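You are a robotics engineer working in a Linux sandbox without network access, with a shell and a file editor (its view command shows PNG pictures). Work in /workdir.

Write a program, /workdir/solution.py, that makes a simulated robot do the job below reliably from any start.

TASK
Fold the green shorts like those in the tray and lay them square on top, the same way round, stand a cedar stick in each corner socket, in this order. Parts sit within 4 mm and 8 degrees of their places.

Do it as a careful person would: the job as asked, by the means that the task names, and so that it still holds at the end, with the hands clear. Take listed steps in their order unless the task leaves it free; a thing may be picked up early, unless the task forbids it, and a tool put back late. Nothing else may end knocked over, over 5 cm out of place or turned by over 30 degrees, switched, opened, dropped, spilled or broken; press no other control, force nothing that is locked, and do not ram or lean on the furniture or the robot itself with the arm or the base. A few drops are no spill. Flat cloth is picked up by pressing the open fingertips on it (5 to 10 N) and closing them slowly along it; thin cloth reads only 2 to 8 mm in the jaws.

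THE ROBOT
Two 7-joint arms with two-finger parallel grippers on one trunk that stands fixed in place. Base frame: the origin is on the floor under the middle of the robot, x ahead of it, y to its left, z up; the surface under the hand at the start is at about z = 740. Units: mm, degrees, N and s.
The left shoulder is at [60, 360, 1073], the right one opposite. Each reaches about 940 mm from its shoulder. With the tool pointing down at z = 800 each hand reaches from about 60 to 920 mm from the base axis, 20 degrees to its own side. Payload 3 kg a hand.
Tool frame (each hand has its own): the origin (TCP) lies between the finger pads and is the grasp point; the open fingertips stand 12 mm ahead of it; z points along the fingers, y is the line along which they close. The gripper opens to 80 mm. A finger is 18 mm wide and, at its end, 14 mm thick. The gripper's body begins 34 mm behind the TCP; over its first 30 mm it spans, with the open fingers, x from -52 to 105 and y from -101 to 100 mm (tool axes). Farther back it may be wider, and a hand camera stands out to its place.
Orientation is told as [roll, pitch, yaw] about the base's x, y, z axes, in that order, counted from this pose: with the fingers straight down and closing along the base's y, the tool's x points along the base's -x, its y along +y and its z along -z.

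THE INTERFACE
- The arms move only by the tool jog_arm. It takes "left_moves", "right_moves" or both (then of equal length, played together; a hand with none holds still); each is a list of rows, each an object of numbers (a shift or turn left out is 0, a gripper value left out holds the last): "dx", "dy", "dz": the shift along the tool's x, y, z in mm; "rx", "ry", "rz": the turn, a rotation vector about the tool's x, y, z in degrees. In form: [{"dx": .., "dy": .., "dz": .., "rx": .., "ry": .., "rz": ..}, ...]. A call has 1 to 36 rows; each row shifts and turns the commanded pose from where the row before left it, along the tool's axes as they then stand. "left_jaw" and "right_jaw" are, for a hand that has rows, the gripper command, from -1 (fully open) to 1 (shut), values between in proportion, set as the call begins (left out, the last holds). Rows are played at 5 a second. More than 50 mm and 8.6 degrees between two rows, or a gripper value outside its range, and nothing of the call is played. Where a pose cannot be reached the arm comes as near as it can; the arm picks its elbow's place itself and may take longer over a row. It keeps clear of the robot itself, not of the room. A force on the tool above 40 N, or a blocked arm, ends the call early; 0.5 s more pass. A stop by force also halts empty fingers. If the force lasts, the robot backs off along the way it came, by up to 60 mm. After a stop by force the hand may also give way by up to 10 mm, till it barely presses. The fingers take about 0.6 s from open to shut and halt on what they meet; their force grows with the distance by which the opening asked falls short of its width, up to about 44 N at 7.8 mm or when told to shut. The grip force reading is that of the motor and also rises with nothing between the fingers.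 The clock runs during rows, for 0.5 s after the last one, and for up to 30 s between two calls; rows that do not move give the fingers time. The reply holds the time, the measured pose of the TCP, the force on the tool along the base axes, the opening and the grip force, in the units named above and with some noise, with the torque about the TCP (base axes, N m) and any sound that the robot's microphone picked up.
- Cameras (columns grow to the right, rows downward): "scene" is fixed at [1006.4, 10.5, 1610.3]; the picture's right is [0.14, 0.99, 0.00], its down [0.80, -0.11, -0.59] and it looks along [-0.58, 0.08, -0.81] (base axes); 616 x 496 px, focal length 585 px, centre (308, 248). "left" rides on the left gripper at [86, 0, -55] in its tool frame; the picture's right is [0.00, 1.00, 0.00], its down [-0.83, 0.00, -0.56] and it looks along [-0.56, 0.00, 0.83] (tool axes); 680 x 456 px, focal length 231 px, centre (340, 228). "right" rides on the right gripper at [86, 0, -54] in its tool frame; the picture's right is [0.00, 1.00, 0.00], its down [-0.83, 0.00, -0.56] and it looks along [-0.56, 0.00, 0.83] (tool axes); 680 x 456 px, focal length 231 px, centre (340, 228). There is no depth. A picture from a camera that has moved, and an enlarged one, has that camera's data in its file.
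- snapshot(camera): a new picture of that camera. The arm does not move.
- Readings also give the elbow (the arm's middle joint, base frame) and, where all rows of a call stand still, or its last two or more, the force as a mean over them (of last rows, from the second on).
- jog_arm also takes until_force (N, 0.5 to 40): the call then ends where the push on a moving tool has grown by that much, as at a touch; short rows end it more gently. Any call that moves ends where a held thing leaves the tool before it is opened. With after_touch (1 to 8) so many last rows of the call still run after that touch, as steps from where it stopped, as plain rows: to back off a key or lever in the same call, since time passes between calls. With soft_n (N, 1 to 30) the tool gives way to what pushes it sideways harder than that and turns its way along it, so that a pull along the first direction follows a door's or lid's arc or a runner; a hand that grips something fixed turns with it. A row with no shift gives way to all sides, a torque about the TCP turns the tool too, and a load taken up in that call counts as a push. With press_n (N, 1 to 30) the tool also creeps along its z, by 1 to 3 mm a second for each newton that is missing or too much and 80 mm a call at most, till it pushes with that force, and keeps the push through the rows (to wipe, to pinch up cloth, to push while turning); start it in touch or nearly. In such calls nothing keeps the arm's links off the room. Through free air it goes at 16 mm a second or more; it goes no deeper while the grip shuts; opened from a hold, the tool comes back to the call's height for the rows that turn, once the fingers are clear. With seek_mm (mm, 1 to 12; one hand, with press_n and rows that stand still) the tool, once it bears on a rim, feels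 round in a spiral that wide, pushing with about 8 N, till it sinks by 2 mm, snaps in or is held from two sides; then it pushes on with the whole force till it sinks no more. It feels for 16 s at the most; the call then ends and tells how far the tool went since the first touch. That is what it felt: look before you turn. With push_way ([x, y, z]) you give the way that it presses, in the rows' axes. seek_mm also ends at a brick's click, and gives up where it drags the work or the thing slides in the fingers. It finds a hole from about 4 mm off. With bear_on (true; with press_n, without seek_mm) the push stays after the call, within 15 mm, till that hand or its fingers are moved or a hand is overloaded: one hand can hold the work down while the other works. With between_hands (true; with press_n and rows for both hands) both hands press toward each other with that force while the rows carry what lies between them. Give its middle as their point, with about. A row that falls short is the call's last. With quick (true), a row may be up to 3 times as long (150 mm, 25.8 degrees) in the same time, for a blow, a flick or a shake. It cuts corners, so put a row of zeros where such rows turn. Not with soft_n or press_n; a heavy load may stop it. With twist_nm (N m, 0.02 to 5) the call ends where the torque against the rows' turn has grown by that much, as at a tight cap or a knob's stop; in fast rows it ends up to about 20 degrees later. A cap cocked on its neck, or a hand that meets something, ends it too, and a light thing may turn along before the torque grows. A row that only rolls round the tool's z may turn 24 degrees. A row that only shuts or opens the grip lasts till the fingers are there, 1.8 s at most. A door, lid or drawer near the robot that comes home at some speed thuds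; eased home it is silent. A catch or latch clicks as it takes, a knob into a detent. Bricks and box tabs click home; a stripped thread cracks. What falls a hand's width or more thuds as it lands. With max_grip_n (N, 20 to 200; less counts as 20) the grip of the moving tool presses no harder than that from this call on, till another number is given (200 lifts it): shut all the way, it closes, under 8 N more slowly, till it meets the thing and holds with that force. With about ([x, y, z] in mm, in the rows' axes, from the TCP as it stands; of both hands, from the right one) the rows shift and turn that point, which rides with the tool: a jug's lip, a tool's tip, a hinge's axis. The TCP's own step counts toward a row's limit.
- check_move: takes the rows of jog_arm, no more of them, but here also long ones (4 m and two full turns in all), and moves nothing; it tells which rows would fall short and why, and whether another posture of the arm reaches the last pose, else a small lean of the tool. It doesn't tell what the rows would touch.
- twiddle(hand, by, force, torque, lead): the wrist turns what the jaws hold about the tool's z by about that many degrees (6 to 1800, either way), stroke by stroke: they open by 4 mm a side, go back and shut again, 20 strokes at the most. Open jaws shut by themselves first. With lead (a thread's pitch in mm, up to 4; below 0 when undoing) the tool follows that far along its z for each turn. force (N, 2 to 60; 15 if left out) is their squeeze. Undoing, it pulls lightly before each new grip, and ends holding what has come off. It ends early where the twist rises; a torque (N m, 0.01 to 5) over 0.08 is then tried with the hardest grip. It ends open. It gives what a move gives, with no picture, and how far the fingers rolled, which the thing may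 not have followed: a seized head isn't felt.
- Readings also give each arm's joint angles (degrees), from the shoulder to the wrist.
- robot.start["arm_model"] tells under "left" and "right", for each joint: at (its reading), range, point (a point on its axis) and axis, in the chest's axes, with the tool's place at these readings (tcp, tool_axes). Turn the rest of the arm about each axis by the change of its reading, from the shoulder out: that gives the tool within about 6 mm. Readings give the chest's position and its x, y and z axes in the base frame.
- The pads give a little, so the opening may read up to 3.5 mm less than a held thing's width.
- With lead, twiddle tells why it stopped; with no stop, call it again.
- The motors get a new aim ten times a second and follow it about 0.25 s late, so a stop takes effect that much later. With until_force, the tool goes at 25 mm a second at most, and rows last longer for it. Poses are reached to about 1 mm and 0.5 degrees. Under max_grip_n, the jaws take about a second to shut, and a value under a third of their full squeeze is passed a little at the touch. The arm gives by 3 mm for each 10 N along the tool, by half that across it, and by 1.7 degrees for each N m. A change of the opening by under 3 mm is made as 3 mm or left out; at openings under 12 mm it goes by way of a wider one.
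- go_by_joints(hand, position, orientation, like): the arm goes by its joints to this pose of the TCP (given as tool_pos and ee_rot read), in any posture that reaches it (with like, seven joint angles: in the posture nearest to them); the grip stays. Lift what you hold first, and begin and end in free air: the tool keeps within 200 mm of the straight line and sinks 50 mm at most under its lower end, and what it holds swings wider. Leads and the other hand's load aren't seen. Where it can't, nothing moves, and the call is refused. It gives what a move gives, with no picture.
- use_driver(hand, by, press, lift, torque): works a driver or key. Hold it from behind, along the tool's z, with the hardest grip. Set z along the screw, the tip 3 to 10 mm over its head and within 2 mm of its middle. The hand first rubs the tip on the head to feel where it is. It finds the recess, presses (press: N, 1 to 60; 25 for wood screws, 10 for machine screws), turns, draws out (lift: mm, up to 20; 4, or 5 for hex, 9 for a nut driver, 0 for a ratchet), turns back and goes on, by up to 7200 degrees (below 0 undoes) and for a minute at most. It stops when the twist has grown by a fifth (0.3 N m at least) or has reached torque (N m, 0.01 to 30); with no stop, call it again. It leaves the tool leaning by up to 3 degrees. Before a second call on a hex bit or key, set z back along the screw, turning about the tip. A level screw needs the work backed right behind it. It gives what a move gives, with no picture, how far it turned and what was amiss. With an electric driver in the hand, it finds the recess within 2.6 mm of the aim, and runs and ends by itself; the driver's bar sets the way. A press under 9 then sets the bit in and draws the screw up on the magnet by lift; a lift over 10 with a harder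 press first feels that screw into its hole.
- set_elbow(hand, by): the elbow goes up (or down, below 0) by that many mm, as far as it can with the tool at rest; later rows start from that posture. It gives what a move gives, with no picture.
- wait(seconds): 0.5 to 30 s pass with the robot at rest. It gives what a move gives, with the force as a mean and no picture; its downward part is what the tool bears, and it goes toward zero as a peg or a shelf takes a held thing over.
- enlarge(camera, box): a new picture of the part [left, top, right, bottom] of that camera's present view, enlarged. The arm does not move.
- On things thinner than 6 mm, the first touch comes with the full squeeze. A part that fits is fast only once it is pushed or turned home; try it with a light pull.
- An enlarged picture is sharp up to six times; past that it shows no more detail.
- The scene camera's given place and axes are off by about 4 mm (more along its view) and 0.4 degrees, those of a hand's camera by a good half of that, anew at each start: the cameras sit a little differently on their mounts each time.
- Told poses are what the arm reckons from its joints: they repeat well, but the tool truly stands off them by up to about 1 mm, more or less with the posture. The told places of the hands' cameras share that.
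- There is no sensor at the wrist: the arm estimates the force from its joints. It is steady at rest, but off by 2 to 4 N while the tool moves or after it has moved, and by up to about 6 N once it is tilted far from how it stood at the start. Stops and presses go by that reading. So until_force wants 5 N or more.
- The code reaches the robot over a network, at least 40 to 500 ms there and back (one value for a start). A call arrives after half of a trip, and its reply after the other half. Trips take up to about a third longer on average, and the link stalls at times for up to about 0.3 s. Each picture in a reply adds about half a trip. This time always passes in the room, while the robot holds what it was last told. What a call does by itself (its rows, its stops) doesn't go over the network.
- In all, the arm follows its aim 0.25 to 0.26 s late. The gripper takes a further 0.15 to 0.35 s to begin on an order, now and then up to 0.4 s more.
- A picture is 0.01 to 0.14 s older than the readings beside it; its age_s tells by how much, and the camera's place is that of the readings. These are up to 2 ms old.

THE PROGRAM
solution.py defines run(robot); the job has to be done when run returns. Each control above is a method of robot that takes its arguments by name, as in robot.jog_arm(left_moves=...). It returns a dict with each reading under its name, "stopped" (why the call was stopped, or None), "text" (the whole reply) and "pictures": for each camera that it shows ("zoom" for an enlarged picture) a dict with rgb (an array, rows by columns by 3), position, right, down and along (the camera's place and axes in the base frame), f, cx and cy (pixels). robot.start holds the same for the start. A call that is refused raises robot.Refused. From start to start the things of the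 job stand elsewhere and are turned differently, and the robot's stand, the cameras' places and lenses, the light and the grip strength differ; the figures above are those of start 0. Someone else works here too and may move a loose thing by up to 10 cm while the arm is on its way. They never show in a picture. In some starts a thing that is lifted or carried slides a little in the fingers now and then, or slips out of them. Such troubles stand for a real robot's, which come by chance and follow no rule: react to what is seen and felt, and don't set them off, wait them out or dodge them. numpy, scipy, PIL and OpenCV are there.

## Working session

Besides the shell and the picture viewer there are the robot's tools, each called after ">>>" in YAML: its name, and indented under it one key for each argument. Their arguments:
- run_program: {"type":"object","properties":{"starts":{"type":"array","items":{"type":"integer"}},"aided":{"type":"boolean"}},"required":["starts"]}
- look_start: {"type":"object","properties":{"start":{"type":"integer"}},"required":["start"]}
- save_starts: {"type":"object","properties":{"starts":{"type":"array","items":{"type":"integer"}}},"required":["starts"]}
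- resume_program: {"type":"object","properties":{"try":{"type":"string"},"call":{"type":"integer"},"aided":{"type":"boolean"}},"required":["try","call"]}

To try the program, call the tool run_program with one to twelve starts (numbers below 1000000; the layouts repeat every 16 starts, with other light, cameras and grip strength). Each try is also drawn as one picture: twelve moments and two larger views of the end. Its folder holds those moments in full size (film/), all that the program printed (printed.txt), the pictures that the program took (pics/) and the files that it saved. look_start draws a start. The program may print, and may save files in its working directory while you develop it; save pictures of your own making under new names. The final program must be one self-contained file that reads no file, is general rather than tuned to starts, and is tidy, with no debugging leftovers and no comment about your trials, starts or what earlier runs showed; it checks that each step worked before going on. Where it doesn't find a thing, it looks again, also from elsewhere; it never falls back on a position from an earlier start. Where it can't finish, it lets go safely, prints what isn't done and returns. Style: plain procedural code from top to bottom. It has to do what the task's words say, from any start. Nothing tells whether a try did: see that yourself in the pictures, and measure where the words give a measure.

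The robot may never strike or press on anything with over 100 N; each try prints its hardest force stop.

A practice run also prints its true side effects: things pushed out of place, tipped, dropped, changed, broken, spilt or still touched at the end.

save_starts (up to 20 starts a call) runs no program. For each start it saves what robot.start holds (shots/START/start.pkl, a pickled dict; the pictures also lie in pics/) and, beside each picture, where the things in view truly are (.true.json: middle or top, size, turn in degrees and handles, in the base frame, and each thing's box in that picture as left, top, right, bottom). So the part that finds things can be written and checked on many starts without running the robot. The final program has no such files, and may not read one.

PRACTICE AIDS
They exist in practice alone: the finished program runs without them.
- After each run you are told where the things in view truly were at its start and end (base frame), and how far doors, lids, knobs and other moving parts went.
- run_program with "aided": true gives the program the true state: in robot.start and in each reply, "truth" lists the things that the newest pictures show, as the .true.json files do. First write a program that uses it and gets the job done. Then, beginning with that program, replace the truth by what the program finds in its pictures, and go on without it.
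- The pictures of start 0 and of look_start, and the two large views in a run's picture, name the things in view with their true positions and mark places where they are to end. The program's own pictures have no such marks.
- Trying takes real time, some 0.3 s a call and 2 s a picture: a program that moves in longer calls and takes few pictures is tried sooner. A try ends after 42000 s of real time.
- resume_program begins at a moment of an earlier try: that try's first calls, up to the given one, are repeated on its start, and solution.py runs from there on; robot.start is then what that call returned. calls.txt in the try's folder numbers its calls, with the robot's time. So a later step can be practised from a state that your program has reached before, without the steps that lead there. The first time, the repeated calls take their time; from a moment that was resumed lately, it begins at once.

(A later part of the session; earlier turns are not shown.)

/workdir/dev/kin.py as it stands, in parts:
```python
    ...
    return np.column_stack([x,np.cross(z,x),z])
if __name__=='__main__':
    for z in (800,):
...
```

View /workdir/tmp/m.png

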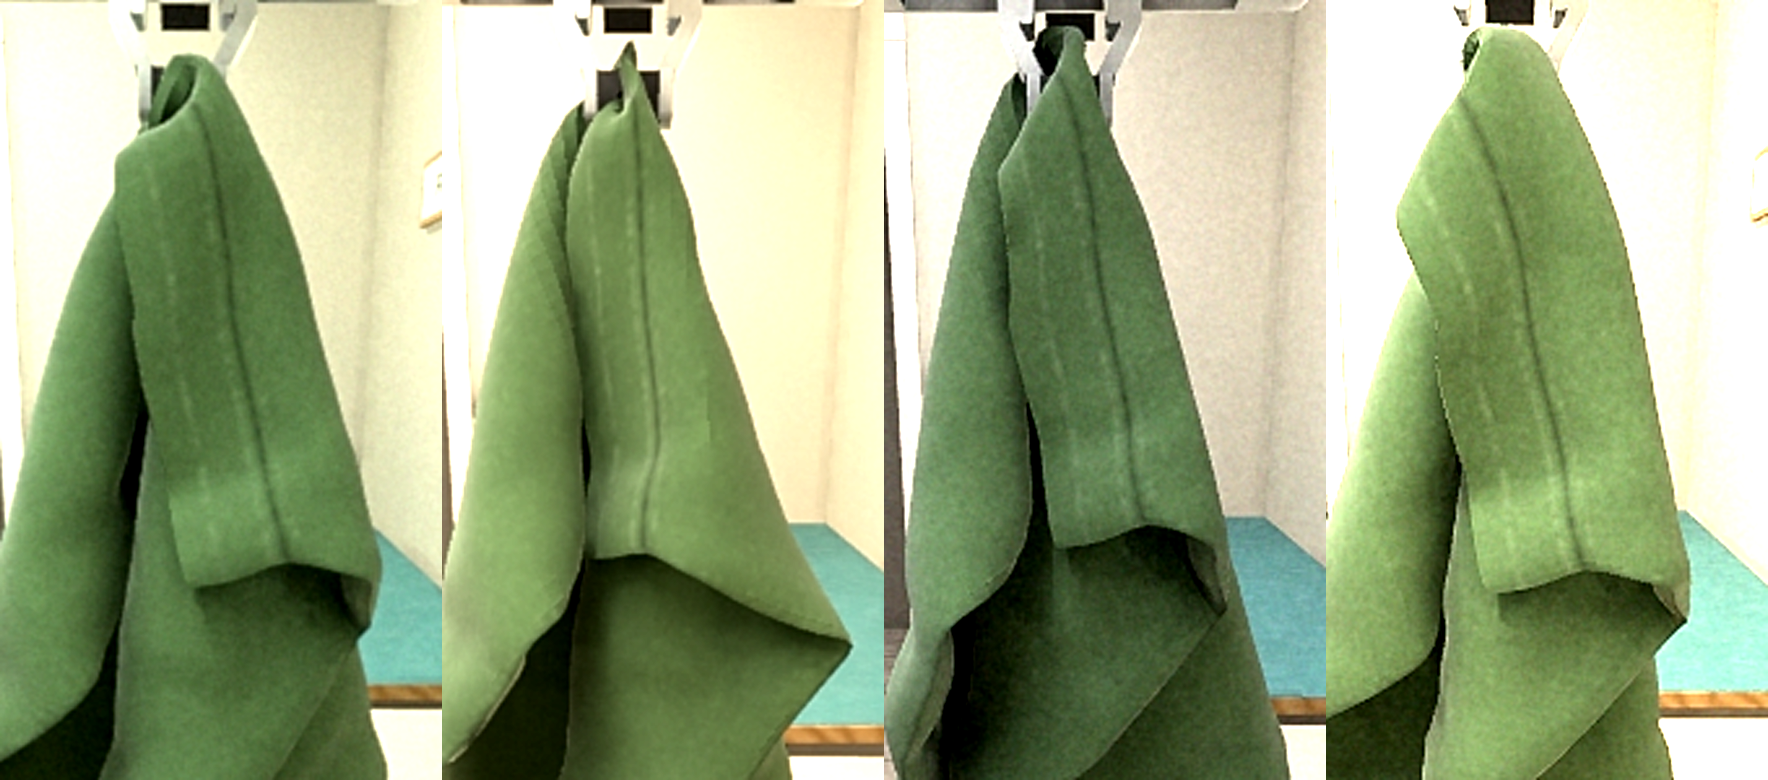

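View /workdir/tmp/m2.png

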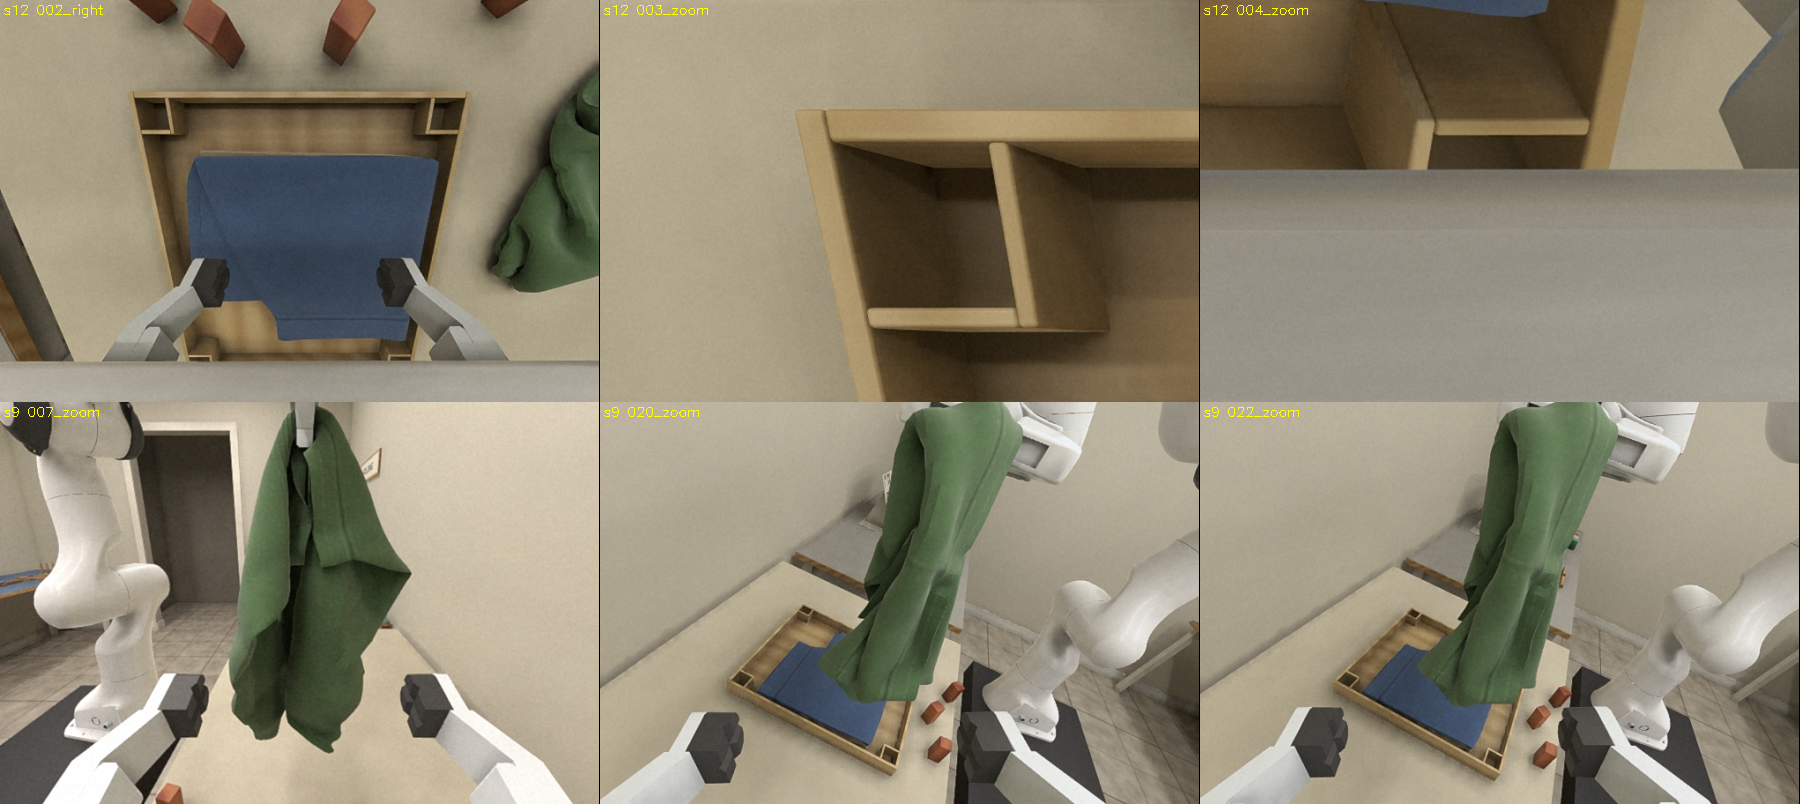

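```bash
cd /workdir
cat > dev/core_motion.py <<'E'
import numpy as np
import cv2
from scipy import ndimage
from scipy.optimize import least_squares, minimize
from scipy.spatial.transform import Rotation

HANDS = ('left', 'right')
SIDE = {'left': 1.0, 'right': -1.0}
SHOULDER = {'left': np.array([60.0, 360.0, 1073.0]), 'right': np.array([60.0, -360.0, 1073.0])}
TOOL_DOWN = np.diag([-1.0, 1.0, -1.0])
CAMERA_AT = np.array([85.5, 0.0, -54.5])
CAMERA_AXES = np.array([[0.0, 1.0, 0.0], [-0.8269, 0.0, -0.5624], [-0.5624, 0.0, 0.8269]]).T
CAMERA_TILT = 34.2
TABLE = 740.0
FINGERTIP = 12.0

state = {}


# ---------------------------------------------------------------- motion
# A pose is (x, y, z, yaw, lean_x, lean_y): the tool points down, is turned by
# yaw, and its fingers are then leant toward (lean_x, lean_y), all in degrees.

def unit(degrees):
    return np.array([np.cos(np.radians(degrees)), np.sin(np.radians(degrees))])


def heading(vector):
    return np.degrees(np.arctan2(vector[1], vector[0]))


def wrap(angle, period=360.0):
    return (angle + period / 2) % period - period / 2


def pose(xy, z, yaw, lean=(0.0, 0.0)):
    return np.array([xy[0], xy[1], z, yaw, lean[0], lean[1]], float)


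def raised(p, dz):
    return p + [0, 0, dz, 0, 0, 0]


def tool_axes(p):
    lean = Rotation.from_rotvec([p[5], -p[4], 0.0], degrees=True)
    return (lean * Rotation.from_euler('z', p[3], degrees=True)).as_matrix() @ TOOL_DOWN


def pose_of(hand):
    reply = state['reply']
    turn = Rotation.from_euler('xyz', reply[hand + '_ee_rot'], degrees=True)
    fingers = turn.apply([0.0, 0.0, -1.0])
    lean = np.degrees(np.arccos(np.clip(-fingers[2], -1, 1))) * unit(heading(fingers))
    upright = Rotation.from_rotvec([-lean[1], lean[0], 0.0], degrees=True) * turn
    yaw = heading(upright.apply([1.0, 0.0, 0.0]))
    last = state['yaw'][hand]
    return np.array([*reply[hand + '_tool_pos'], last + wrap(yaw - last), *lean])


def opening(hand):
    return state['reply'][hand + '_grip_width']


def jaw(width):
    return float(np.clip(1 - width / 40.0, -1, 1))


def jog(**arguments):
    state['reply'] = state['robot'].jog_arm(**arguments)
    return state['reply']


def step_between(a, b):
    axes = tool_axes(a)
    return axes.T @ (b[:3] - a[:3]), Rotation.from_matrix(axes.T @ tool_axes(b)).as_rotvec(degrees=True)


def move(ways, step=48.0, ease=2, rest=0, **options):
    """Takes each hand in `ways` through its poses, leg by leg together. True unless a stop ended it."""
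    ways = {hand: np.array([pose_of(hand), *poses]) for hand, poses in ways.items()}
    cost = 1e-6
    for way in ways.values():
        legs = np.diff(way, axis=0)
        turn = np.hypot(legs[:, 3], np.linalg.norm(legs[:, 4:], axis=1))
        cost = np.maximum(cost, np.maximum(np.linalg.norm(legs[:, :3], axis=1) / step, turn / 8.0))
    marks = np.r_[0.0, np.cumsum(cost)]
    count = int(np.ceil(marks[-1]))
    while True:
        speed = np.convolve(np.ones(count), np.ones(ease))
        along = np.r_[0.0, np.cumsum(speed) / speed.sum(), np.ones(rest)] * marks[-1]
        paths = {hand: np.column_stack([np.interp(along, marks, column) for column in way.T]) for hand, way in ways.items()}
        steps = {hand: [step_between(a, b) for a, b in zip(path, path[1:])] for hand, path in paths.items()}
        if all(np.linalg.norm(turn) < 8.5 for rows in steps.values() for _, turn in rows):
            break
        count += 1
    for first in range(0, len(along) - 1, 36):
        moves = {hand + '_moves': [dict(zip(('dx', 'dy', 'dz', 'rx', 'ry', 'rz'), map(float, [*shift, *turn])))
                                   for shift, turn in rows[first:first + 36]] for hand, rows in steps.items()}
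        reply = jog(**moves, **options)
        for hand, path in paths.items():
            state['yaw'][hand] = path[min(first + 36, len(path) - 1), 3]
        if reply['stopped']:
            return False
    return True


def spin(hand, yaw, rest=1):
    """Turns an upright tool about the vertical to this yaw."""
    turn = yaw - pose_of(hand)[3]
    speed = np.convolve(np.ones(int(abs(turn) // 23) + 1), np.ones(3))
    rows = [{'rz': float(-turn * share)} for share in speed / speed.sum()]
    jog(**{hand + '_moves': rows + [{'dz': 0.0}] * rest})
    state['yaw'][hand] = yaw


def grip(widths, rows=1, **options):
    for hand, width in widths.items():
        options[hand + '_moves'] = [{'dz': 0.0}] * rows
        options[hand + '_jaw'] = jaw(width)
    return jog(**options)


def reach_lean(hand, xy, z, most=45.0):
    """The least lean, away from the shoulder, with which this point is comfortably in reach."""
    out = np.asarray(xy[:2]) - SHOULDER[hand][:2]
    for angle in np.arange(0.0, most + 1, 2.0):
        sine, cosine = np.sin(np.radians(angle)), np.cos(np.radians(angle))
        wrist = (np.linalg.norm(out) - 207 * sine - 88 * cosine, z - SHOULDER[hand][2] + 207 * cosine - 88 * sine)
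        if np.hypot(*wrist) < 700:
            break
    return angle * unit(heading(out))


def reaching(hand, xy, z, yaw, most=45.0):
    return pose(xy, z, yaw, reach_lean(hand, xy, z, most))


def camera_pose(point, yaw, lean):
    """The tool pose that puts the hand's camera at this point."""
    p = pose(point, point[2], yaw, lean)
    p[:3] -= tool_axes(p) @ CAMERA_AT
    return p


# ---------------------------------------------------------------- pictures

def project(picture, points):
    offset = np.asarray(points, float) - picture['position']
    depth = offset @ picture['along']
    return np.stack([picture['cx'] + picture['f'] * (offset @ picture['right']) / depth,
                     picture['cy'] + picture['f'] * (offset @ picture['down']) / depth], axis=-1)


def rays(picture, pixels):
    pixels = np.asarray(pixels, float)
    return (picture['along'] + (pixels[..., :1] - picture['cx']) / picture['f'] * picture['right']
            + (pixels[..., 1:] - picture['cy']) / picture['f'] * picture['down'])


def on_level(picture, pixels, z):
    ray = rays(picture, pixels)
    return picture['position'] + ray * (z - picture['position'][2]) / ray[..., 2:]


def snapshot(hand):
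    return state['robot'].snapshot(camera=hand)['pictures'][hand]


def close_up(hand, point, radius):
    """An enlarged picture that shows `radius` mm above and below the point."""
    p = pose_of(hand)
    axes = tool_axes(p)
    x, y, depth = (axes @ CAMERA_AXES).T @ (np.asarray(point, float) - p[:3] - axes @ CAMERA_AT)
    wide = state['robot'].start['pictures'][hand]
    height, width = wide['rgb'].shape[:2]
    half = np.clip(wide['f'] * radius / depth, height / 12, height / 2 - 1)
    column = np.clip(wide['cx'] + wide['f'] * x / depth, half, width - half)
    row = np.clip(wide['cy'] + wide['f'] * y / depth, half, height - half)
    box = [int(column - half), int(row - half), int(column + half), int(row + half)]
    return state['robot'].enlarge(camera=hand, box=box)['pictures']['zoom']

E
cat > dev/hook.py <<'E'

# ======== dev hook ========
import pickle, json as _json
class Spy:
    def __init__(s, robot):
        s.r = robot; s.start = robot.start; s.Refused = robot.Refused; s.n = 0; s.log = open('log.txt', 'w'); s.truth = robot.start.get('truth'); s.t = 0; s.tag = ''
    def note(s, *a):
        s.log.write('# ' + ' '.join(str(np.round(x, 1).tolist()) if isinstance(x, (np.ndarray, float, np.floating)) else str(x) for x in a) + '\n'); s.log.flush()
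    def __getattr__(s, name):
        def call(**kw):
            r = getattr(s.r, name)(**kw); s.n += 1
            s.t = r.get('clock', s.t)
            opts = {k: (round(v, 2) if isinstance(v, float) else v) for k, v in kw.items() if not k.endswith('_moves')}
            line = f'{s.n} t={s.t} {name} {opts}'
            for h in HANDS:
                if h + '_moves' in kw or kw.get('hand') == h:
                    if h + '_tool_pos' in r:
                        line += f" | {h[0].upper()}[{len(kw.get(h + '_moves', []))}] {r[h + '_tool_pos']} {r[h + '_ee_rot']} F{r[h + '_contact_force']} w{r[h + '_grip_width']} q{[int(q) for q in r[h + '_joint angles']]}"
            if r.get('stopped'): line += ' STOP ' + r['stopped'][:80]
            for l in r['text'].split('\n'):
                if 'short' in l or 'sound' in l or 'heard' in l or 'left the' in l or 'slid' in l: line += ' !! ' + l[:150]
            if r.get('pictures'):
                s.truth = r.get('truth')
                for c, p in r['pictures'].items():
                    q = dict(p); q['rgb'] = cv2.imencode('.png', p['rgb'])[1]; q['truth'] = s.truth; q['tag'] = s.tag; q['hands'] = {h: pose_of(h) for h in HANDS}
                    pickle.dump(q, open(f'p{s.n:03d}.pkl', 'wb'))
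                line += ' tag=' + s.tag
                for t in s.truth or []:
                    if 'own_corners' in t: line += f" TRUE H{[[int(v) for v in c] for c in t['own_corners'][:2]]} W{[[int(v) for v in c] for c in t['own_corners'][2:]]} N{[int(v) for v in t['neck']]} top{t['top_z']} open{t['lies_open']}"
            s.log.write(line + '\n'); s.log.flush()
            return r
        return call
def begin(robot):
    spy = Spy(robot)
    state.update(robot=spy, reply=robot.start, yaw={'left': -70.0, 'right': 70.0})
    return spy
def true(name):
    return [t for t in state['robot'].truth if t['name'] == name]
def log(*a):
    state['robot'].note(*a)
def tag(t):
    state['robot'].tag = t
E
cat > dev/e5.py <<'E'
def G():
    return true('green shorts')[0]
def hang_views(holder, taker, ztip, yaws, name):
    hp = pose_of(holder); s = SIDE[taker]
    for y in yaws:
        if abs(y - pose_of(holder)[3]) > 2: spin(holder, y)
        tag(name); close_up(taker, [hp[0], hp[1], ztip + 70], 130)
def take_tip(holder, taker, k):
    hp = pose_of(holder); s = SIDE[taker]
    c = np.array(G()['own_corners'][k]); others = [np.array(q) for i, q in enumerate(G()['own_corners']) if i != k]
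    o = min(others, key=lambda q: q[2])
    turn = wrap(90 * s - heading(c - o))
    y = hp[3] + turn; mid = -70 * SIDE[holder]; y = mid + wrap(y - mid); y = np.clip(y, mid - 135, mid + 160) if holder == 'right' else np.clip(y, mid - 135, mid + 160)
    spin(holder, y, rest=3); tag('aim'); close_up(taker, c + [0, 0, 40], 130)
    c = np.array(G()['own_corners'][k]); z = max(c[2] + 22, 918)
    p = pose(c, z, -90 * s, (0, -90 * s))
    move({taker: [p + [0, 130 * s, 0, 0, 0, 0]]}); tag('near'); snapshot(taker)
    move({taker: [p + [0, -8 * s, 0, 0, 0, 0]]}, step=35); tag('in'); snapshot(taker)
    grip({taker: 0}); tag('shut'); snapshot(taker)
    return opening(taker) > 1
def table_pinch(ps, width):
    move({h: [raised(p, 110), raised(p, 22)] for h, p in ps.items()}, **{h + '_jaw': jaw(width) for h in ps})
    for h, p in ps.items():
        move({h: [raised(p, -8)]}, step=5, ease=1, until_force=6)
    tag('pressed'); [snapshot(h) for h in ps]
    grip({h: 0 for h in ps}, rows=2, press_n=7)
    tag('pinched'); [snapshot(h) for h in ps]
def top(hand, xy, r, name, z=1120):
    move({hand: [camera_pose([xy[0], xy[1], z], 0, (-CAMERA_TILT, 0))]})
    tag(name); return close_up(hand, [xy[0], xy[1], TABLE], r)
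def run(robot):
    spy = begin(robot)
    var = int(abs(robot.start['pictures']['scene']['f'] * 10)) % 2
    T = np.array(true('storage tray')[0]['centre']); B = np.array(true('folded blue shorts')[0]['centre'])
    g = np.array(G()['centre']); n = np.array(G()['neck']); u = (n - g)[:2] / np.linalg.norm((n - g)[:2])
    d = (0, 40)[int(abs(robot.start['left_tool_pos'][2])) % 2]
    print('variant', var, 'd', d)
    xy = g[:2] + u * d
    view = camera_pose([420, -110, 960], 90, (0, 56))
    move({'left': [pose(xy, 870, 0), pose(xy, 772, 0)], 'right': [raised(view, 100), view]}, left_jaw=jaw(70))
    grip({'left': 0})
    move({'left': [pose(xy, 1100, 0), pose((420, 200), 1380, 0)]}, ease=5, rest=2)
    hang_views('left', 'right', 960, (0, -45, -90, -135), 'hang1')
    k = int(np.argmin([c[2] for c in G()['own_corners'][:2]]))
    if not take_tip('left', 'right', k): print('missed H1'); return
    move({'right': [pose((400, -120), 1150, 90, (0, 70)), pose((380, -200), 1400, 90, (0, 20)), pose((350, -250), 1530, 90)],
          'left': [pose((420, 200), 1380, pose_of('left')[3]), pose((420, 120), 1340, -90, (0, -20)), pose((400, -40), 1330, -90, (0, -45))]}, ease=3)
    grip({'left': 80})
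    move({'left': [pose((400, 100), 1330, -90, (0, -45)), camera_pose([350, 70, 900], -90, (0, -56))]}, rest=2)
    hang_views('right', 'left', 890, (90, 135, 180, 225), 'hang2')
    if not take_tip('right', 'left', 1 - k): print('missed H2'); return
    x0 = T[0] - (250 if T[1] < -190 else 150); yc = T[1] + 460
    move({'left': [pose((380, 0), 1000, -90, (0, -80)), pose((420, 200), 1300, -90, (0, -20)), pose((x0, yc + 275), 1260, -90)],
          'right': [pose((350, -250), 1480, (pose_of('right')[3] + 90) / 2), pose((420, -340), 1330, 90), pose((x0, yc - 275), 1260, 90)]}, ease=4, rest=2)
    tag('stretched'); snapshot('left'); snapshot('right')
    way = [(40, 1170), (120, 1110), (330, 900)]
    move({h: [reaching(h, (x0 + a, yc + SIDE[h] * 275), z, -90 * SIDE[h]) for a, z in way] for h in HANDS}, step=35, ease=3)
    tag('laid'); snapshot('left')
    grip({'left': 80, 'right': 80})
    move({'left': [raised(pose_of('left'), 100), camera_pose([x0 + 130, yc, 1150], 0, (-CAMERA_TILT, 0))], 'right': [raised(pose_of('right'), 100), pose((x0, T[1] - 50), 1050, 90)]})
    tag('flat'); snapshot('left'); close_up('left', [x0 + 100, yc, TABLE], 200)
    W = sorted([np.array(c[:2]) for c in G()['own_corners'][2:]], key=lambda c: c[1])
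    if np.linalg.norm(W[1] - W[0]) < 340: print('waist not flat', W); return
    eu = (W[1] - W[0]) / np.linalg.norm(W[1] - W[0]); ev = np.array([eu[1], -eu[0]]); yaw = heading(ev)
    inset = (22, 4)[var]
    a = pose(W[1] - eu * inset + ev * 22, TABLE + FINGERTIP, yaw)
    table_pinch({'left': a}, (36, 44)[var])
    b = pose(W[0] + eu * inset + ev * 22, TABLE + 26, yaw)
    move({'left': [raised(a, 40), raised(a * 0.7 + b * 0.3, 90), raised(a * 0.3 + b * 0.7, 90), b]}, step=30)
    tag('over'); snapshot('left')
    grip({'left': 50}); move({'left': [raised(b, 80)]})
    top('left', (W[0] + W[1]) / 2 + ev * 80 - eu * 60, 170, 'folded', 1080)
    N = np.array(G()['neck'][:2]); WW = np.mean([c[:2] for c in G()['own_corners'][2:]], axis=0)
    eu = (N - WW) / np.linalg.norm(N - WW); ev = np.array([eu[1], -eu[0]]); yaw = heading(ev)
    ps = {'right': pose(WW + eu * 20 + ev * inset, TABLE + FINGERTIP, yaw + 90, eu * 8), 'left': pose(N - eu * 20 + ev * inset, TABLE + FINGERTIP, yaw - 90, -eu * 8)}
    table_pinch(ps, (36, 44)[var])
    gap = np.linalg.norm(ps['left'][:2] - ps['right'][:2])
    xf = B[0] - 133; yl = B[1] + 152 - 20
    def pair(x, z, y=0.0, most=20):
        return {h: pose((x, yl + y - (h == 'right') * gap), z, -90 * SIDE[h], reach_lean(h, (x, yl), z, most) * [1, 0] + [0, -8 * SIDE[h]]) for h in HANDS}
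    def through(*pairs, **kw):
        return move({h: [p[h] for p in pairs] for h in HANDS}, **kw)
    through({h: raised(p, 200) + [60, 0, 0, 0, 0, 0] for h, p in ps.items()}, {h: raised(p, 520) + [100, 0, 0, 0, 0, 0] for h, p in ps.items()}, pair(xf + 200, 1260), ease=5, rest=3)
    tag('hanging'); snapshot('left'); snapshot('right'); snapshot('scene')
    through(pair(xf + 190, 1205), pair(xf + 130, 1160), pair(xf + 10, 1040), step=25, ease=3)
    tag('legs'); snapshot('left'); snapshot('right')
    through(pair(xf + 40, 990), pair(xf + 160, 900), pair(xf + 245, 810), step=25, ease=3)
    tag('draped'); snapshot('left'); snapshot('right')
    grip({'left': 50, 'right': 50})
    move({'left': [raised(pose_of('left'), 90), pose((450, 250), 1050, -45)], 'right': [raised(pose_of('right'), 90), camera_pose([B[0] - 20, B[1], 1130], 0, (-CAMERA_TILT, 0))]})
    tag('end'); close_up('right', B, 200)
E
cat > dev/sheet.py <<'E'
# usage: sheet.py out cols width tag[,tag] rundirs...   (tags may carry :index)
import sys,glob,pickle,cv2,numpy as np
def load(f):
    q=pickle.load(open(f,'rb')); q['rgb']=cv2.imdecode(q['rgb'],1); return q
def pics(d,tag):
    out=[]
    for f in sorted(glob.glob(d+'/p[0-9]*.pkl')):
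        q=pickle.load(open(f,'rb'))
        if q['tag']==tag or tag=='*':
            q['rgb']=cv2.imdecode(q['rgb'],1); q['name']=d.split('start')[-1].strip('/')+' '+f[-7:-4]+' '+q['tag']; out.append(q)
    return out
def sheet(out,cols,w,items,gamma=0.8):
    ims=[]; h=int(w*items[0][0].shape[0]/items[0][0].shape[1])
    for im,name in items:
        s=min(w/im.shape[1],h/im.shape[0]); im=cv2.resize(im,None,fx=s,fy=s,interpolation=cv2.INTER_AREA if s<1 else cv2.INTER_CUBIC)
        c=np.zeros((h,w,3),np.uint8); im=im[:h,:w]; c[:im.shape[0],:im.shape[1]]=(255*(im[...,::-1]/255.)**gamma).astype(np.uint8)
        cv2.putText(c,name,(3,13),0,0.45,(0,0,0),3); cv2.putText(c,name,(3,13),0,0.45,(0,255,255),1); ims.append(c)
    while len(ims)%cols: ims.append(np.zeros_like(ims[0]))
    cv2.imwrite(out,np.vstack([np.hstack(ims[i:i+cols]) for i in range(0,len(ims),cols)]))
if __name__=='__main__':
    items=[]
    for d in sys.argv[5:]:
        for t in sys.argv[4].split(','):
            ps=pics(d,t.split(':')[0])
            if ':' in t:
                i=int(t.split(':')[1]); ps=[ps[i]] if -len(ps)<=i<len(ps) else [dict(rgb=np.zeros((456,680,3),np.uint8),name='-')]
            items+=[(p['rgb'],p['name']) for p in ps]
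    sheet(sys.argv[1],int(sys.argv[2]),int(sys.argv[3]),items)
E
cat dev/core_motion.py dev/hook.py dev/e5.py > solution.py
cat > dev/fake.py <<'E'
# kinematic stand-in: checks rows, reach and joint limits offline (no physics)
import sys,pickle,json,numpy as np,os
sys.path.insert(0,'/workdir/dev'); import kin
from scipy.spatial.transform import Rotation as Rot
class Refused(Exception): pass
class Fake:
    Refused=Refused
    def __init__(s,k):
        s.start=pickle.load(open(f'/workdir/shots/{k}/start.pkl','rb')); th={}
        for c in ('scene','left','right'):
            for t in json.load(open(f'/workdir/shots/{k}/pics/000_{c}.true.json'))['things']: th[(t['name'],tuple(t['centre']))]=t
        s.start['truth']=list(th.values()); s.r=dict(s.start); s.r['pictures']={}
        s.q={h:np.array(s.start[h+'_joint angles']) for h in ('left','right')}
    def jog_arm(s,**kw):
        n=0
        for h in ('left','right'):
            if h+'_moves' not in kw: continue
            p=np.array(s.r[h+'_tool_pos'],float); R=Rot.from_euler('xyz',s.r[h+'_ee_rot'],degrees=True).as_matrix()@np.diag([-1.,1,-1]); worst=(0,0); n=len(kw[h+'_moves']); assert 1<=n<=36
            for row in kw[h+'_moves']:
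                d=np.array([row.get(k,0) for k in('dx','dy','dz')]); w=np.array([row.get(k,0) for k in('rx','ry','rz')],float)
                assert np.linalg.norm(d)<=50 and (np.linalg.norm(w)<=8.6 or (abs(w[2])<=24 and not w[:2].any() and not d.any())),row
                p=p+R@d; R=R@Rot.from_rotvec(w,degrees=True).as_matrix()
                s.q[h],e,a=kin.ik(h,p,R,s.q[h],iters=40); worst=max(worst,(round(e),round(a)))
            if worst[0]>2 or worst[1]>1: print('   SHORT',h,worst,p.round(),s.q[h].round())
            s.r[h+'_tool_pos']=p.round(1).tolist(); s.r[h+'_ee_rot']=Rot.from_matrix(R@np.diag([-1.,1,-1])).as_euler('xyz',degrees=True).round(2).tolist(); s.r[h+'_joint angles']=s.q[h].tolist()
            if h+'_jaw' in kw: s.r[h+'_grip_width']=max(3,(1-kw[h+'_jaw'])*40)
        s.r['clock']=round(s.r['clock']+n*.2+.8,1); return dict(s.r)
    def snapshot(s,camera):
        s.r['clock']=round(s.r['clock']+.4,1); return dict(s.r,pictures={camera:s.start['pictures'][camera]})
    def enlarge(s,camera,box):
        s.r['clock']=round(s.r['clock']+.4,1); return dict(s.r,pictures={'zoom':s.start['pictures'][camera]})
E
mkdir -p tmp/f; cd tmp/f; python3 - <<'E'
import sys; sys.path[:0]=['/workdir','/workdir/dev']
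import solution as S, fake, numpy as np
for k in (9,10):
    f=fake.Fake(k); T=[t for t in f.start['truth'] if t['name']=='storage tray'][0]['centre']
    g0=S.G
    def G():
        g=dict(S.true('green shorts')[0]); t=S.state['robot'].tag
        if t in('hang1','aim','hang2'):
            h=S.pose_of('left' if S.pose_of('left')[2]>1200 else 'right'); g['own_corners']=[list(h[:3]+[30,40,-420]),list(h[:3]+[-30,-40,-420]),list(h[:3]),list(h[:3])]
            if h[2]>1500: g['own_corners']=[[c[0],c[1],900] for c in g['own_corners']]
        if t=='flat': g['own_corners']=[0,0,[T[0]-130,T[1]+275,740],[T[0]-130,T[1]+645,740]]
        if t=='folded': g['own_corners']=[0,0,[T[0]-130,T[1]+275,740],[T[0]-130,T[1]+275,740]]; g['neck']=[T[0]-130,T[1]+460,740]
        return g
    S.G=G; S.run(f); S.G=g0; print(k,f.r['clock'])
E
```

```text
variant 0 d 0
9 122.2
variant 1 d 40
10 122.4/workdir/solution.py:69: UserWarning: Gimbal lock detected. Setting third angle to zero since it is not possible to uniquely determine all angles.
  state['reply'] = state['robot'].jog_arm(**arguments)
```

```bash
cd /workdir; python3 -c "import ast;ast.parse(open('solution.py').read())"; tail -3 solution.py
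```

```text
    grip({'left': 50, 'right': 50})
    move({'left': [raised(pose_of('left'), 90), pose((450, 250), 1050, -45)], 'right': [raised(pose_of('right'), 90), camera_pose([B[0] - 20, B[1], 1130], 0, (-CAMERA_TILT, 0))]})
    tag('end'); close_up('right', B, 200)
```

>>> run_program:
  starts: [9,25,10,26,11,27,15,31]
  aided: true

```text
start 9: the program ran to its end; ended at 139 s after 77 calls; force stops 0; side effects: none; picture: runs/007_start9/film.png
truly, at the start (base frame, mm): green shorts middle [463.0, 287.0, 765.0], its own corners (two of the hem, then the upper outer ends) [[503.0, 216.0, 741.0], [488.0, 356.0, 741.0], [463.0, 325.0, 773.0], [481.0, 288.0, 750.0]], the middle of its top edge [485.0, 395.0, 751.0], 25% lying open; cedar stick middle [282.0, -164.0, 771.0], turned -129.0 degrees; cedar stick middle [252.0, -71.0, 771.0], turned -87.0 degrees; cedar stick middle [262.0, 116.0, 771.0], turned -14.0 degrees; cedar stick middle [236.0, -267.0, 771.0], turned 46.0 degrees; folded blue shorts middle [536.0, -148.0, 770.0], turned -89.0 degrees; folded beige shorts middle [520.0, -159.0, 754.0], turned -91.0 degrees; storage tray middle [535.0, -150.0, 758.0], turned -90.0 degrees
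truly, at the end (base frame, mm): green shorts middle [558.0, -23.0, 790.0], its own corners (two of the hem, then the upper outer ends) [[646.0, 96.0, 741.0], [686.0, -161.0, 753.0], [656.0, -116.0, 811.0], [453.0, 34.0, 809.0]], the middle of its top edge [629.0, 24.0, 835.0], 27% lying open; cedar stick middle [282.0, -164.0, 771.0], turned -129.0 degrees; cedar stick middle [252.0, -71.0, 771.0], turned -87.0 degrees; cedar stick middle [262.0, 116.0, 771.0], turned -14.0 degrees; cedar stick middle [236.0, -267.0, 771.0], turned 46.0 degrees; folded blue shorts middle [536.0, -148.0, 770.0], turned -89.0 degrees; folded beige shorts middle [520.0, -159.0, 754.0], turned -91.0 degrees; storage tray middle [535.0, -150.0, 758.0], turned -90.0 degrees
variant 0 d 0

start 25: the program ran to its end; ended at 73 s after 45 calls; force stops 0; side effects: none; picture: runs/007_start25/film.png
truly, at the start (base frame, mm): green shorts middle [463.0, 287.0, 765.0], its own corners (two of the hem, then the upper outer ends) [[503.0, 216.0, 741.0], [488.0, 356.0, 741.0], [463.0, 325.0, 773.0], [481.0, 288.0, 750.0]], the middle of its top edge [485.0, 395.0, 751.0], 25% lying open; cedar stick middle [282.0, -164.0, 771.0], turned -129.0 degrees; cedar stick middle [252.0, -71.0, 771.0], turned -87.0 degrees; cedar stick middle [262.0, 116.0, 771.0], turned -14.0 degrees; cedar stick middle [236.0, -267.0, 771.0], turned 46.0 degrees; folded blue shorts middle [536.0, -148.0, 770.0], turned -89.0 degrees; folded beige shorts middle [520.0, -159.0, 754.0], turned -91.0 degrees; storage tray middle [535.0, -150.0, 758.0], turned -90.0 degrees
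truly, at the end (base frame, mm): green shorts middle [625.0, 319.0, 751.0], its own corners (two of the hem, then the upper outer ends) [[688.0, 9.0, 795.0], [659.0, 635.0, 760.0], [450.0, 510.0, 741.0], [445.0, 172.0, 746.0]], the middle of its top edge [452.0, 334.0, 742.0], 60% lying open; cedar stick middle [282.0, -164.0, 771.0], turned -129.0 degrees; cedar stick middle [252.0, -71.0, 771.0], turned -87.0 degrees; cedar stick middle [262.0, 116.0, 771.0], turned -14.0 degrees; cedar stick middle [236.0, -267.0, 771.0], turned 46.0 degrees; folded blue shorts middle [536.0, -148.0, 770.0], turned -89.0 degrees; folded beige shorts middle [520.0, -159.0, 754.0], turned -91.0 degrees; storage tray middle [535.0, -150.0, 758.0], turned -90.0 degrees
variant 0 d 40
waist not flat [array([445., 172.]), array([450., 510.])]

start 10: the program ran to its end; ended at 71 s after 45 calls; force stops 0; side effects: none; picture: runs/007_start10/film.png
truly, at the start (base frame, mm): green shorts middle [623.0, 313.0, 765.0], its own corners (two of the hem, then the upper outer ends) [[670.0, 246.0, 741.0], [641.0, 384.0, 741.0], [619.0, 351.0, 773.0], [641.0, 316.0, 750.0]], the middle of its top edge [634.0, 423.0, 751.0], 25% lying open; cedar stick middle [354.0, -73.0, 771.0], turned 155.0 degrees; cedar stick middle [398.0, -181.0, 771.0], turned 17.0 degrees; cedar stick middle [371.0, -325.0, 771.0], turned 37.0 degrees; cedar stick middle [383.0, -127.0, 771.0], turned -107.0 degrees; folded blue shorts middle [636.0, -198.0, 770.0], turned -89.0 degrees; folded beige shorts middle [620.0, -209.0, 754.0], turned -91.0 degrees; storage tray middle [635.0, -200.0, 758.0], turned -90.0 degrees
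truly, at the end (base frame, mm): green shorts middle [596.0, 271.0, 749.0], its own corners (two of the hem, then the upper outer ends) [[690.0, -18.0, 779.0], [705.0, 607.0, 742.0], [354.0, 428.0, 745.0], [449.0, 117.0, 741.0]], the middle of its top edge [438.0, 259.0, 741.0], 71% lying open; cedar stick middle [354.0, -73.0, 771.0], turned 155.0 degrees; cedar stick middle [397.0, -139.0, 754.0], turned -5.0 degrees; cedar stick middle [371.0, -325.0, 771.0], turned 37.0 degrees; cedar stick middle [390.0, -69.0, 754.0], turned -80.0 degrees; folded blue shorts middle [636.0, -198.0, 770.0], turned -89.0 degrees; folded beige shorts middle [620.0, -209.0, 754.0], turned -91.0 degrees; storage tray middle [635.0, -200.0, 758.0], turned -90.0 degrees
variant 1 d 40
waist not flat [array([449., 117.]), array([354., 428.])]

start 26: the program ran to its end; ended at 74 s after 45 calls; force stops 0; side effects: none; picture: runs/007_start26/film.png
truly, at the start (base frame, mm): green shorts middle [623.0, 313.0, 765.0], its own corners (two of the hem, then the upper outer ends) [[670.0, 246.0, 741.0], [641.0, 384.0, 741.0], [619.0, 351.0, 773.0], [641.0, 316.0, 750.0]], the middle of its top edge [634.0, 423.0, 751.0], 25% lying open; cedar stick middle [354.0, -73.0, 771.0], turned 155.0 degrees; cedar stick middle [398.0, -181.0, 771.0], turned 17.0 degrees; cedar stick middle [371.0, -325.0, 771.0], turned 37.0 degrees; cedar stick middle [383.0, -127.0, 771.0], turned -107.0 degrees; folded blue shorts middle [636.0, -198.0, 770.0], turned -89.0 degrees; folded beige shorts middle [620.0, -209.0, 754.0], turned -91.0 degrees; storage tray middle [635.0, -200.0, 758.0], turned -90.0 degrees
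truly, at the end (base frame, mm): green shorts middle [616.0, 291.0, 750.0], its own corners (two of the hem, then the upper outer ends) [[687.0, -24.0, 764.0], [777.0, 571.0, 760.0], [384.0, 458.0, 743.0], [454.0, 168.0, 741.0]], the middle of its top edge [429.0, 287.0, 741.0], 68% lying open; cedar stick middle [354.0, -73.0, 771.0], turned 155.0 degrees; cedar stick middle [392.0, -162.0, 773.0], turned 17.0 degrees; cedar stick middle [371.0, -325.0, 771.0], turned 37.0 degrees; cedar stick middle [385.0, -120.0, 773.0], turned -106.0 degrees; folded blue shorts middle [636.0, -198.0, 770.0], turned -89.0 degrees; folded beige shorts middle [620.0, -209.0, 754.0], turned -91.0 degrees; storage tray middle [635.0, -200.0, 758.0], turned -90.0 degrees
variant 0 d 0
waist not flat [array([454., 168.]), array([384., 458.])]

start 11: the program ran to its end; ended at 66 s after 36 calls; force stops 0; side effects: wk shorts is still touched; picture: runs/007_start11/film.png
truly, at the start (base frame, mm): green shorts middle [556.0, 377.0, 765.0], its own corners (two of the hem, then the upper outer ends) [[611.0, 317.0, 741.0], [565.0, 450.0, 741.0], [547.0, 414.0, 773.0], [573.0, 382.0, 750.0]], the middle of its top edge [553.0, 487.0, 751.0], 25% lying open; cedar stick middle [308.0, -240.0, 771.0], turned 68.0 degrees; cedar stick middle [409.0, 78.0, 771.0], turned -10.0 degrees; cedar stick middle [332.0, -163.0, 771.0], turned -84.0 degrees; cedar stick middle [301.0, -25.0, 771.0], turned 142.0 degrees; folded blue shorts middle [586.0, -148.0, 770.0], turned -89.0 degrees; folded beige shorts middle [570.0, -159.0, 754.0], turned -91.0 degrees; storage tray middle [585.0, -150.0, 758.0], turned -90.0 degrees
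truly, at the end (base frame, mm): green shorts middle [357.0, -264.0, 1120.0], its own corners (two of the hem, then the upper outer ends) [[357.0, -242.0, 1542.0], [338.0, -208.0, 837.0], [379.0, -304.0, 853.0], [297.0, -185.0, 1085.0]], the middle of its top edge [280.0, -323.0, 994.0], 11% lying open; cedar stick middle [308.0, -240.0, 771.0], turned 68.0 degrees; cedar stick middle [409.0, 78.0, 771.0], turned -10.0 degrees; cedar stick middle [332.0, -163.0, 771.0], turned -84.0 degrees; cedar stick middle [301.0, -25.0, 771.0], turned 142.0 degrees; folded blue shorts middle [586.0, -148.0, 770.0], turned -89.0 degrees; folded beige shorts middle [570.0, -159.0, 754.0], turned -91.0 degrees; storage tray middle [585.0, -150.0, 758.0], turned -90.0 degrees
variant 0 d 40
missed H2

start 27: the program ran to its end; ended at 80 s after 45 calls; force stops 0; side effects: none; picture: runs/007_start27/film.png
truly, at the start (base frame, mm): green shorts middle [556.0, 377.0, 765.0], its own corners (two of the hem, then the upper outer ends) [[611.0, 317.0, 741.0], [565.0, 450.0, 741.0], [547.0, 414.0, 773.0], [573.0, 382.0, 750.0]], the middle of its top edge [553.0, 487.0, 751.0], 25% lying open; cedar stick middle [308.0, -240.0, 771.0], turned 68.0 degrees; cedar stick middle [409.0, 78.0, 771.0], turned -10.0 degrees; cedar stick middle [332.0, -163.0, 771.0], turned -84.0 degrees; cedar stick middle [301.0, -25.0, 771.0], turned 142.0 degrees; folded blue shorts middle [586.0, -148.0, 770.0], turned -89.0 degrees; folded beige shorts middle [570.0, -159.0, 754.0], turned -91.0 degrees; storage tray middle [585.0, -150.0, 758.0], turned -90.0 degrees
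truly, at the end (base frame, mm): green shorts middle [652.0, 333.0, 749.0], its own corners (two of the hem, then the upper outer ends) [[736.0, 26.0, 774.0], [779.0, 665.0, 747.0], [416.0, 497.0, 744.0], [497.0, 195.0, 741.0]], the middle of its top edge [501.0, 331.0, 741.0], 71% lying open; cedar stick middle [308.0, -240.0, 771.0], turned 68.0 degrees; cedar stick middle [409.0, 78.0, 771.0], turned -10.0 degrees; cedar stick middle [332.0, -163.0, 771.0], turned -84.0 degrees; cedar stick middle [301.0, -25.0, 771.0], turned 142.0 degrees; folded blue shorts middle [586.0, -148.0, 770.0], turned -89.0 degrees; folded beige shorts middle [570.0, -159.0, 754.0], turned -91.0 degrees; storage tray middle [585.0, -150.0, 758.0], turned -90.0 degrees
variant 1 d 40
waist not flat [array([497., 195.]), array([416., 497.])]

start 15: the program ran to its end; ended at 91 s after 45 calls; force stops 0; side effects: none; picture: runs/007_start15/film.png
truly, at the start (base frame, mm): green shorts middle [537.0, 290.0, 765.0], its own corners (two of the hem, then the upper outer ends) [[555.0, 211.0, 741.0], [580.0, 350.0, 741.0], [548.0, 327.0, 773.0], [555.0, 287.0, 750.0]], the middle of its top edge [588.0, 388.0, 751.0], 25% lying open; cedar stick middle [353.0, 115.0, 771.0], turned -119.0 degrees; cedar stick middle [356.0, 29.0, 771.0], turned 131.0 degrees; cedar stick middle [338.0, -95.0, 771.0], turned 128.0 degrees; cedar stick middle [396.0, -305.0, 771.0], turned 8.0 degrees; folded blue shorts middle [636.0, -148.0, 770.0], turned -89.0 degrees; folded beige shorts middle [620.0, -159.0, 754.0], turned -91.0 degrees; storage tray middle [635.0, -150.0, 758.0], turned -90.0 degrees
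truly, at the end (base frame, mm): green shorts middle [783.0, 368.0, 751.0], its own corners (two of the hem, then the upper outer ends) [[779.0, -3.0, 783.0], [766.0, 649.0, 741.0], [763.0, 633.0, 748.0], [659.0, 326.0, 741.0]], the middle of its top edge [678.0, 458.0, 742.0], 46% lying open; cedar stick middle [353.0, 115.0, 771.0], turned -119.0 degrees; cedar stick middle [356.0, 29.0, 771.0], turned 131.0 degrees; cedar stick middle [338.0, -95.0, 771.0], turned 128.0 degrees; cedar stick middle [396.0, -305.0, 771.0], turned 8.0 degrees; folded blue shorts middle [636.0, -148.0, 770.0], turned -89.0 degrees; folded beige shorts middle [620.0, -159.0, 754.0], turned -91.0 degrees; storage tray middle [635.0, -150.0, 758.0], turned -90.0 degrees
variant 0 d 0
waist not flat [array([659., 326.]), array([763., 633.])]

start 31: the program ran to its end; ended at 150 s after 77 calls; force stops 0; side effects: none; picture: runs/007_start31/film.png
truly, at the start (base frame, mm): green shorts middle [537.0, 290.0, 765.0], its own corners (two of the hem, then the upper outer ends) [[555.0, 211.0, 741.0], [580.0, 350.0, 741.0], [548.0, 327.0, 773.0], [555.0, 287.0, 750.0]], the middle of its top edge [588.0, 388.0, 751.0], 25% lying open; cedar stick middle [353.0, 115.0, 771.0], turned -119.0 degrees; cedar stick middle [356.0, 29.0, 771.0], turned 131.0 degrees; cedar stick middle [338.0, -95.0, 771.0], turned 128.0 degrees; cedar stick middle [396.0, -305.0, 771.0], turned 8.0 degrees; folded blue shorts middle [636.0, -148.0, 770.0], turned -89.0 degrees; folded beige shorts middle [620.0, -159.0, 754.0], turned -91.0 degrees; storage tray middle [635.0, -150.0, 758.0], turned -90.0 degrees
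truly, at the end (base frame, mm): green shorts middle [656.0, -46.0, 793.0], its own corners (two of the hem, then the upper outer ends) [[785.0, 53.0, 741.0], [729.0, 69.0, 770.0], [749.0, -145.0, 819.0], [558.0, -111.0, 825.0]], the middle of its top edge [718.0, -13.0, 828.0], 31% lying open; cedar stick middle [353.0, 115.0, 771.0], turned -119.0 degrees; cedar stick middle [356.0, 29.0, 771.0], turned 131.0 degrees; cedar stick middle [338.0, -95.0, 771.0], turned 128.0 degrees; cedar stick middle [396.0, -305.0, 771.0], turned 8.0 degrees; folded blue shorts middle [636.0, -148.0, 770.0], turned -89.0 degrees; folded beige shorts middle [620.0, -159.0, 754.0], turned -91.0 degrees; storage tray middle [635.0, -150.0, 758.0], turned -90.0 degrees
variant 0 d 40
```

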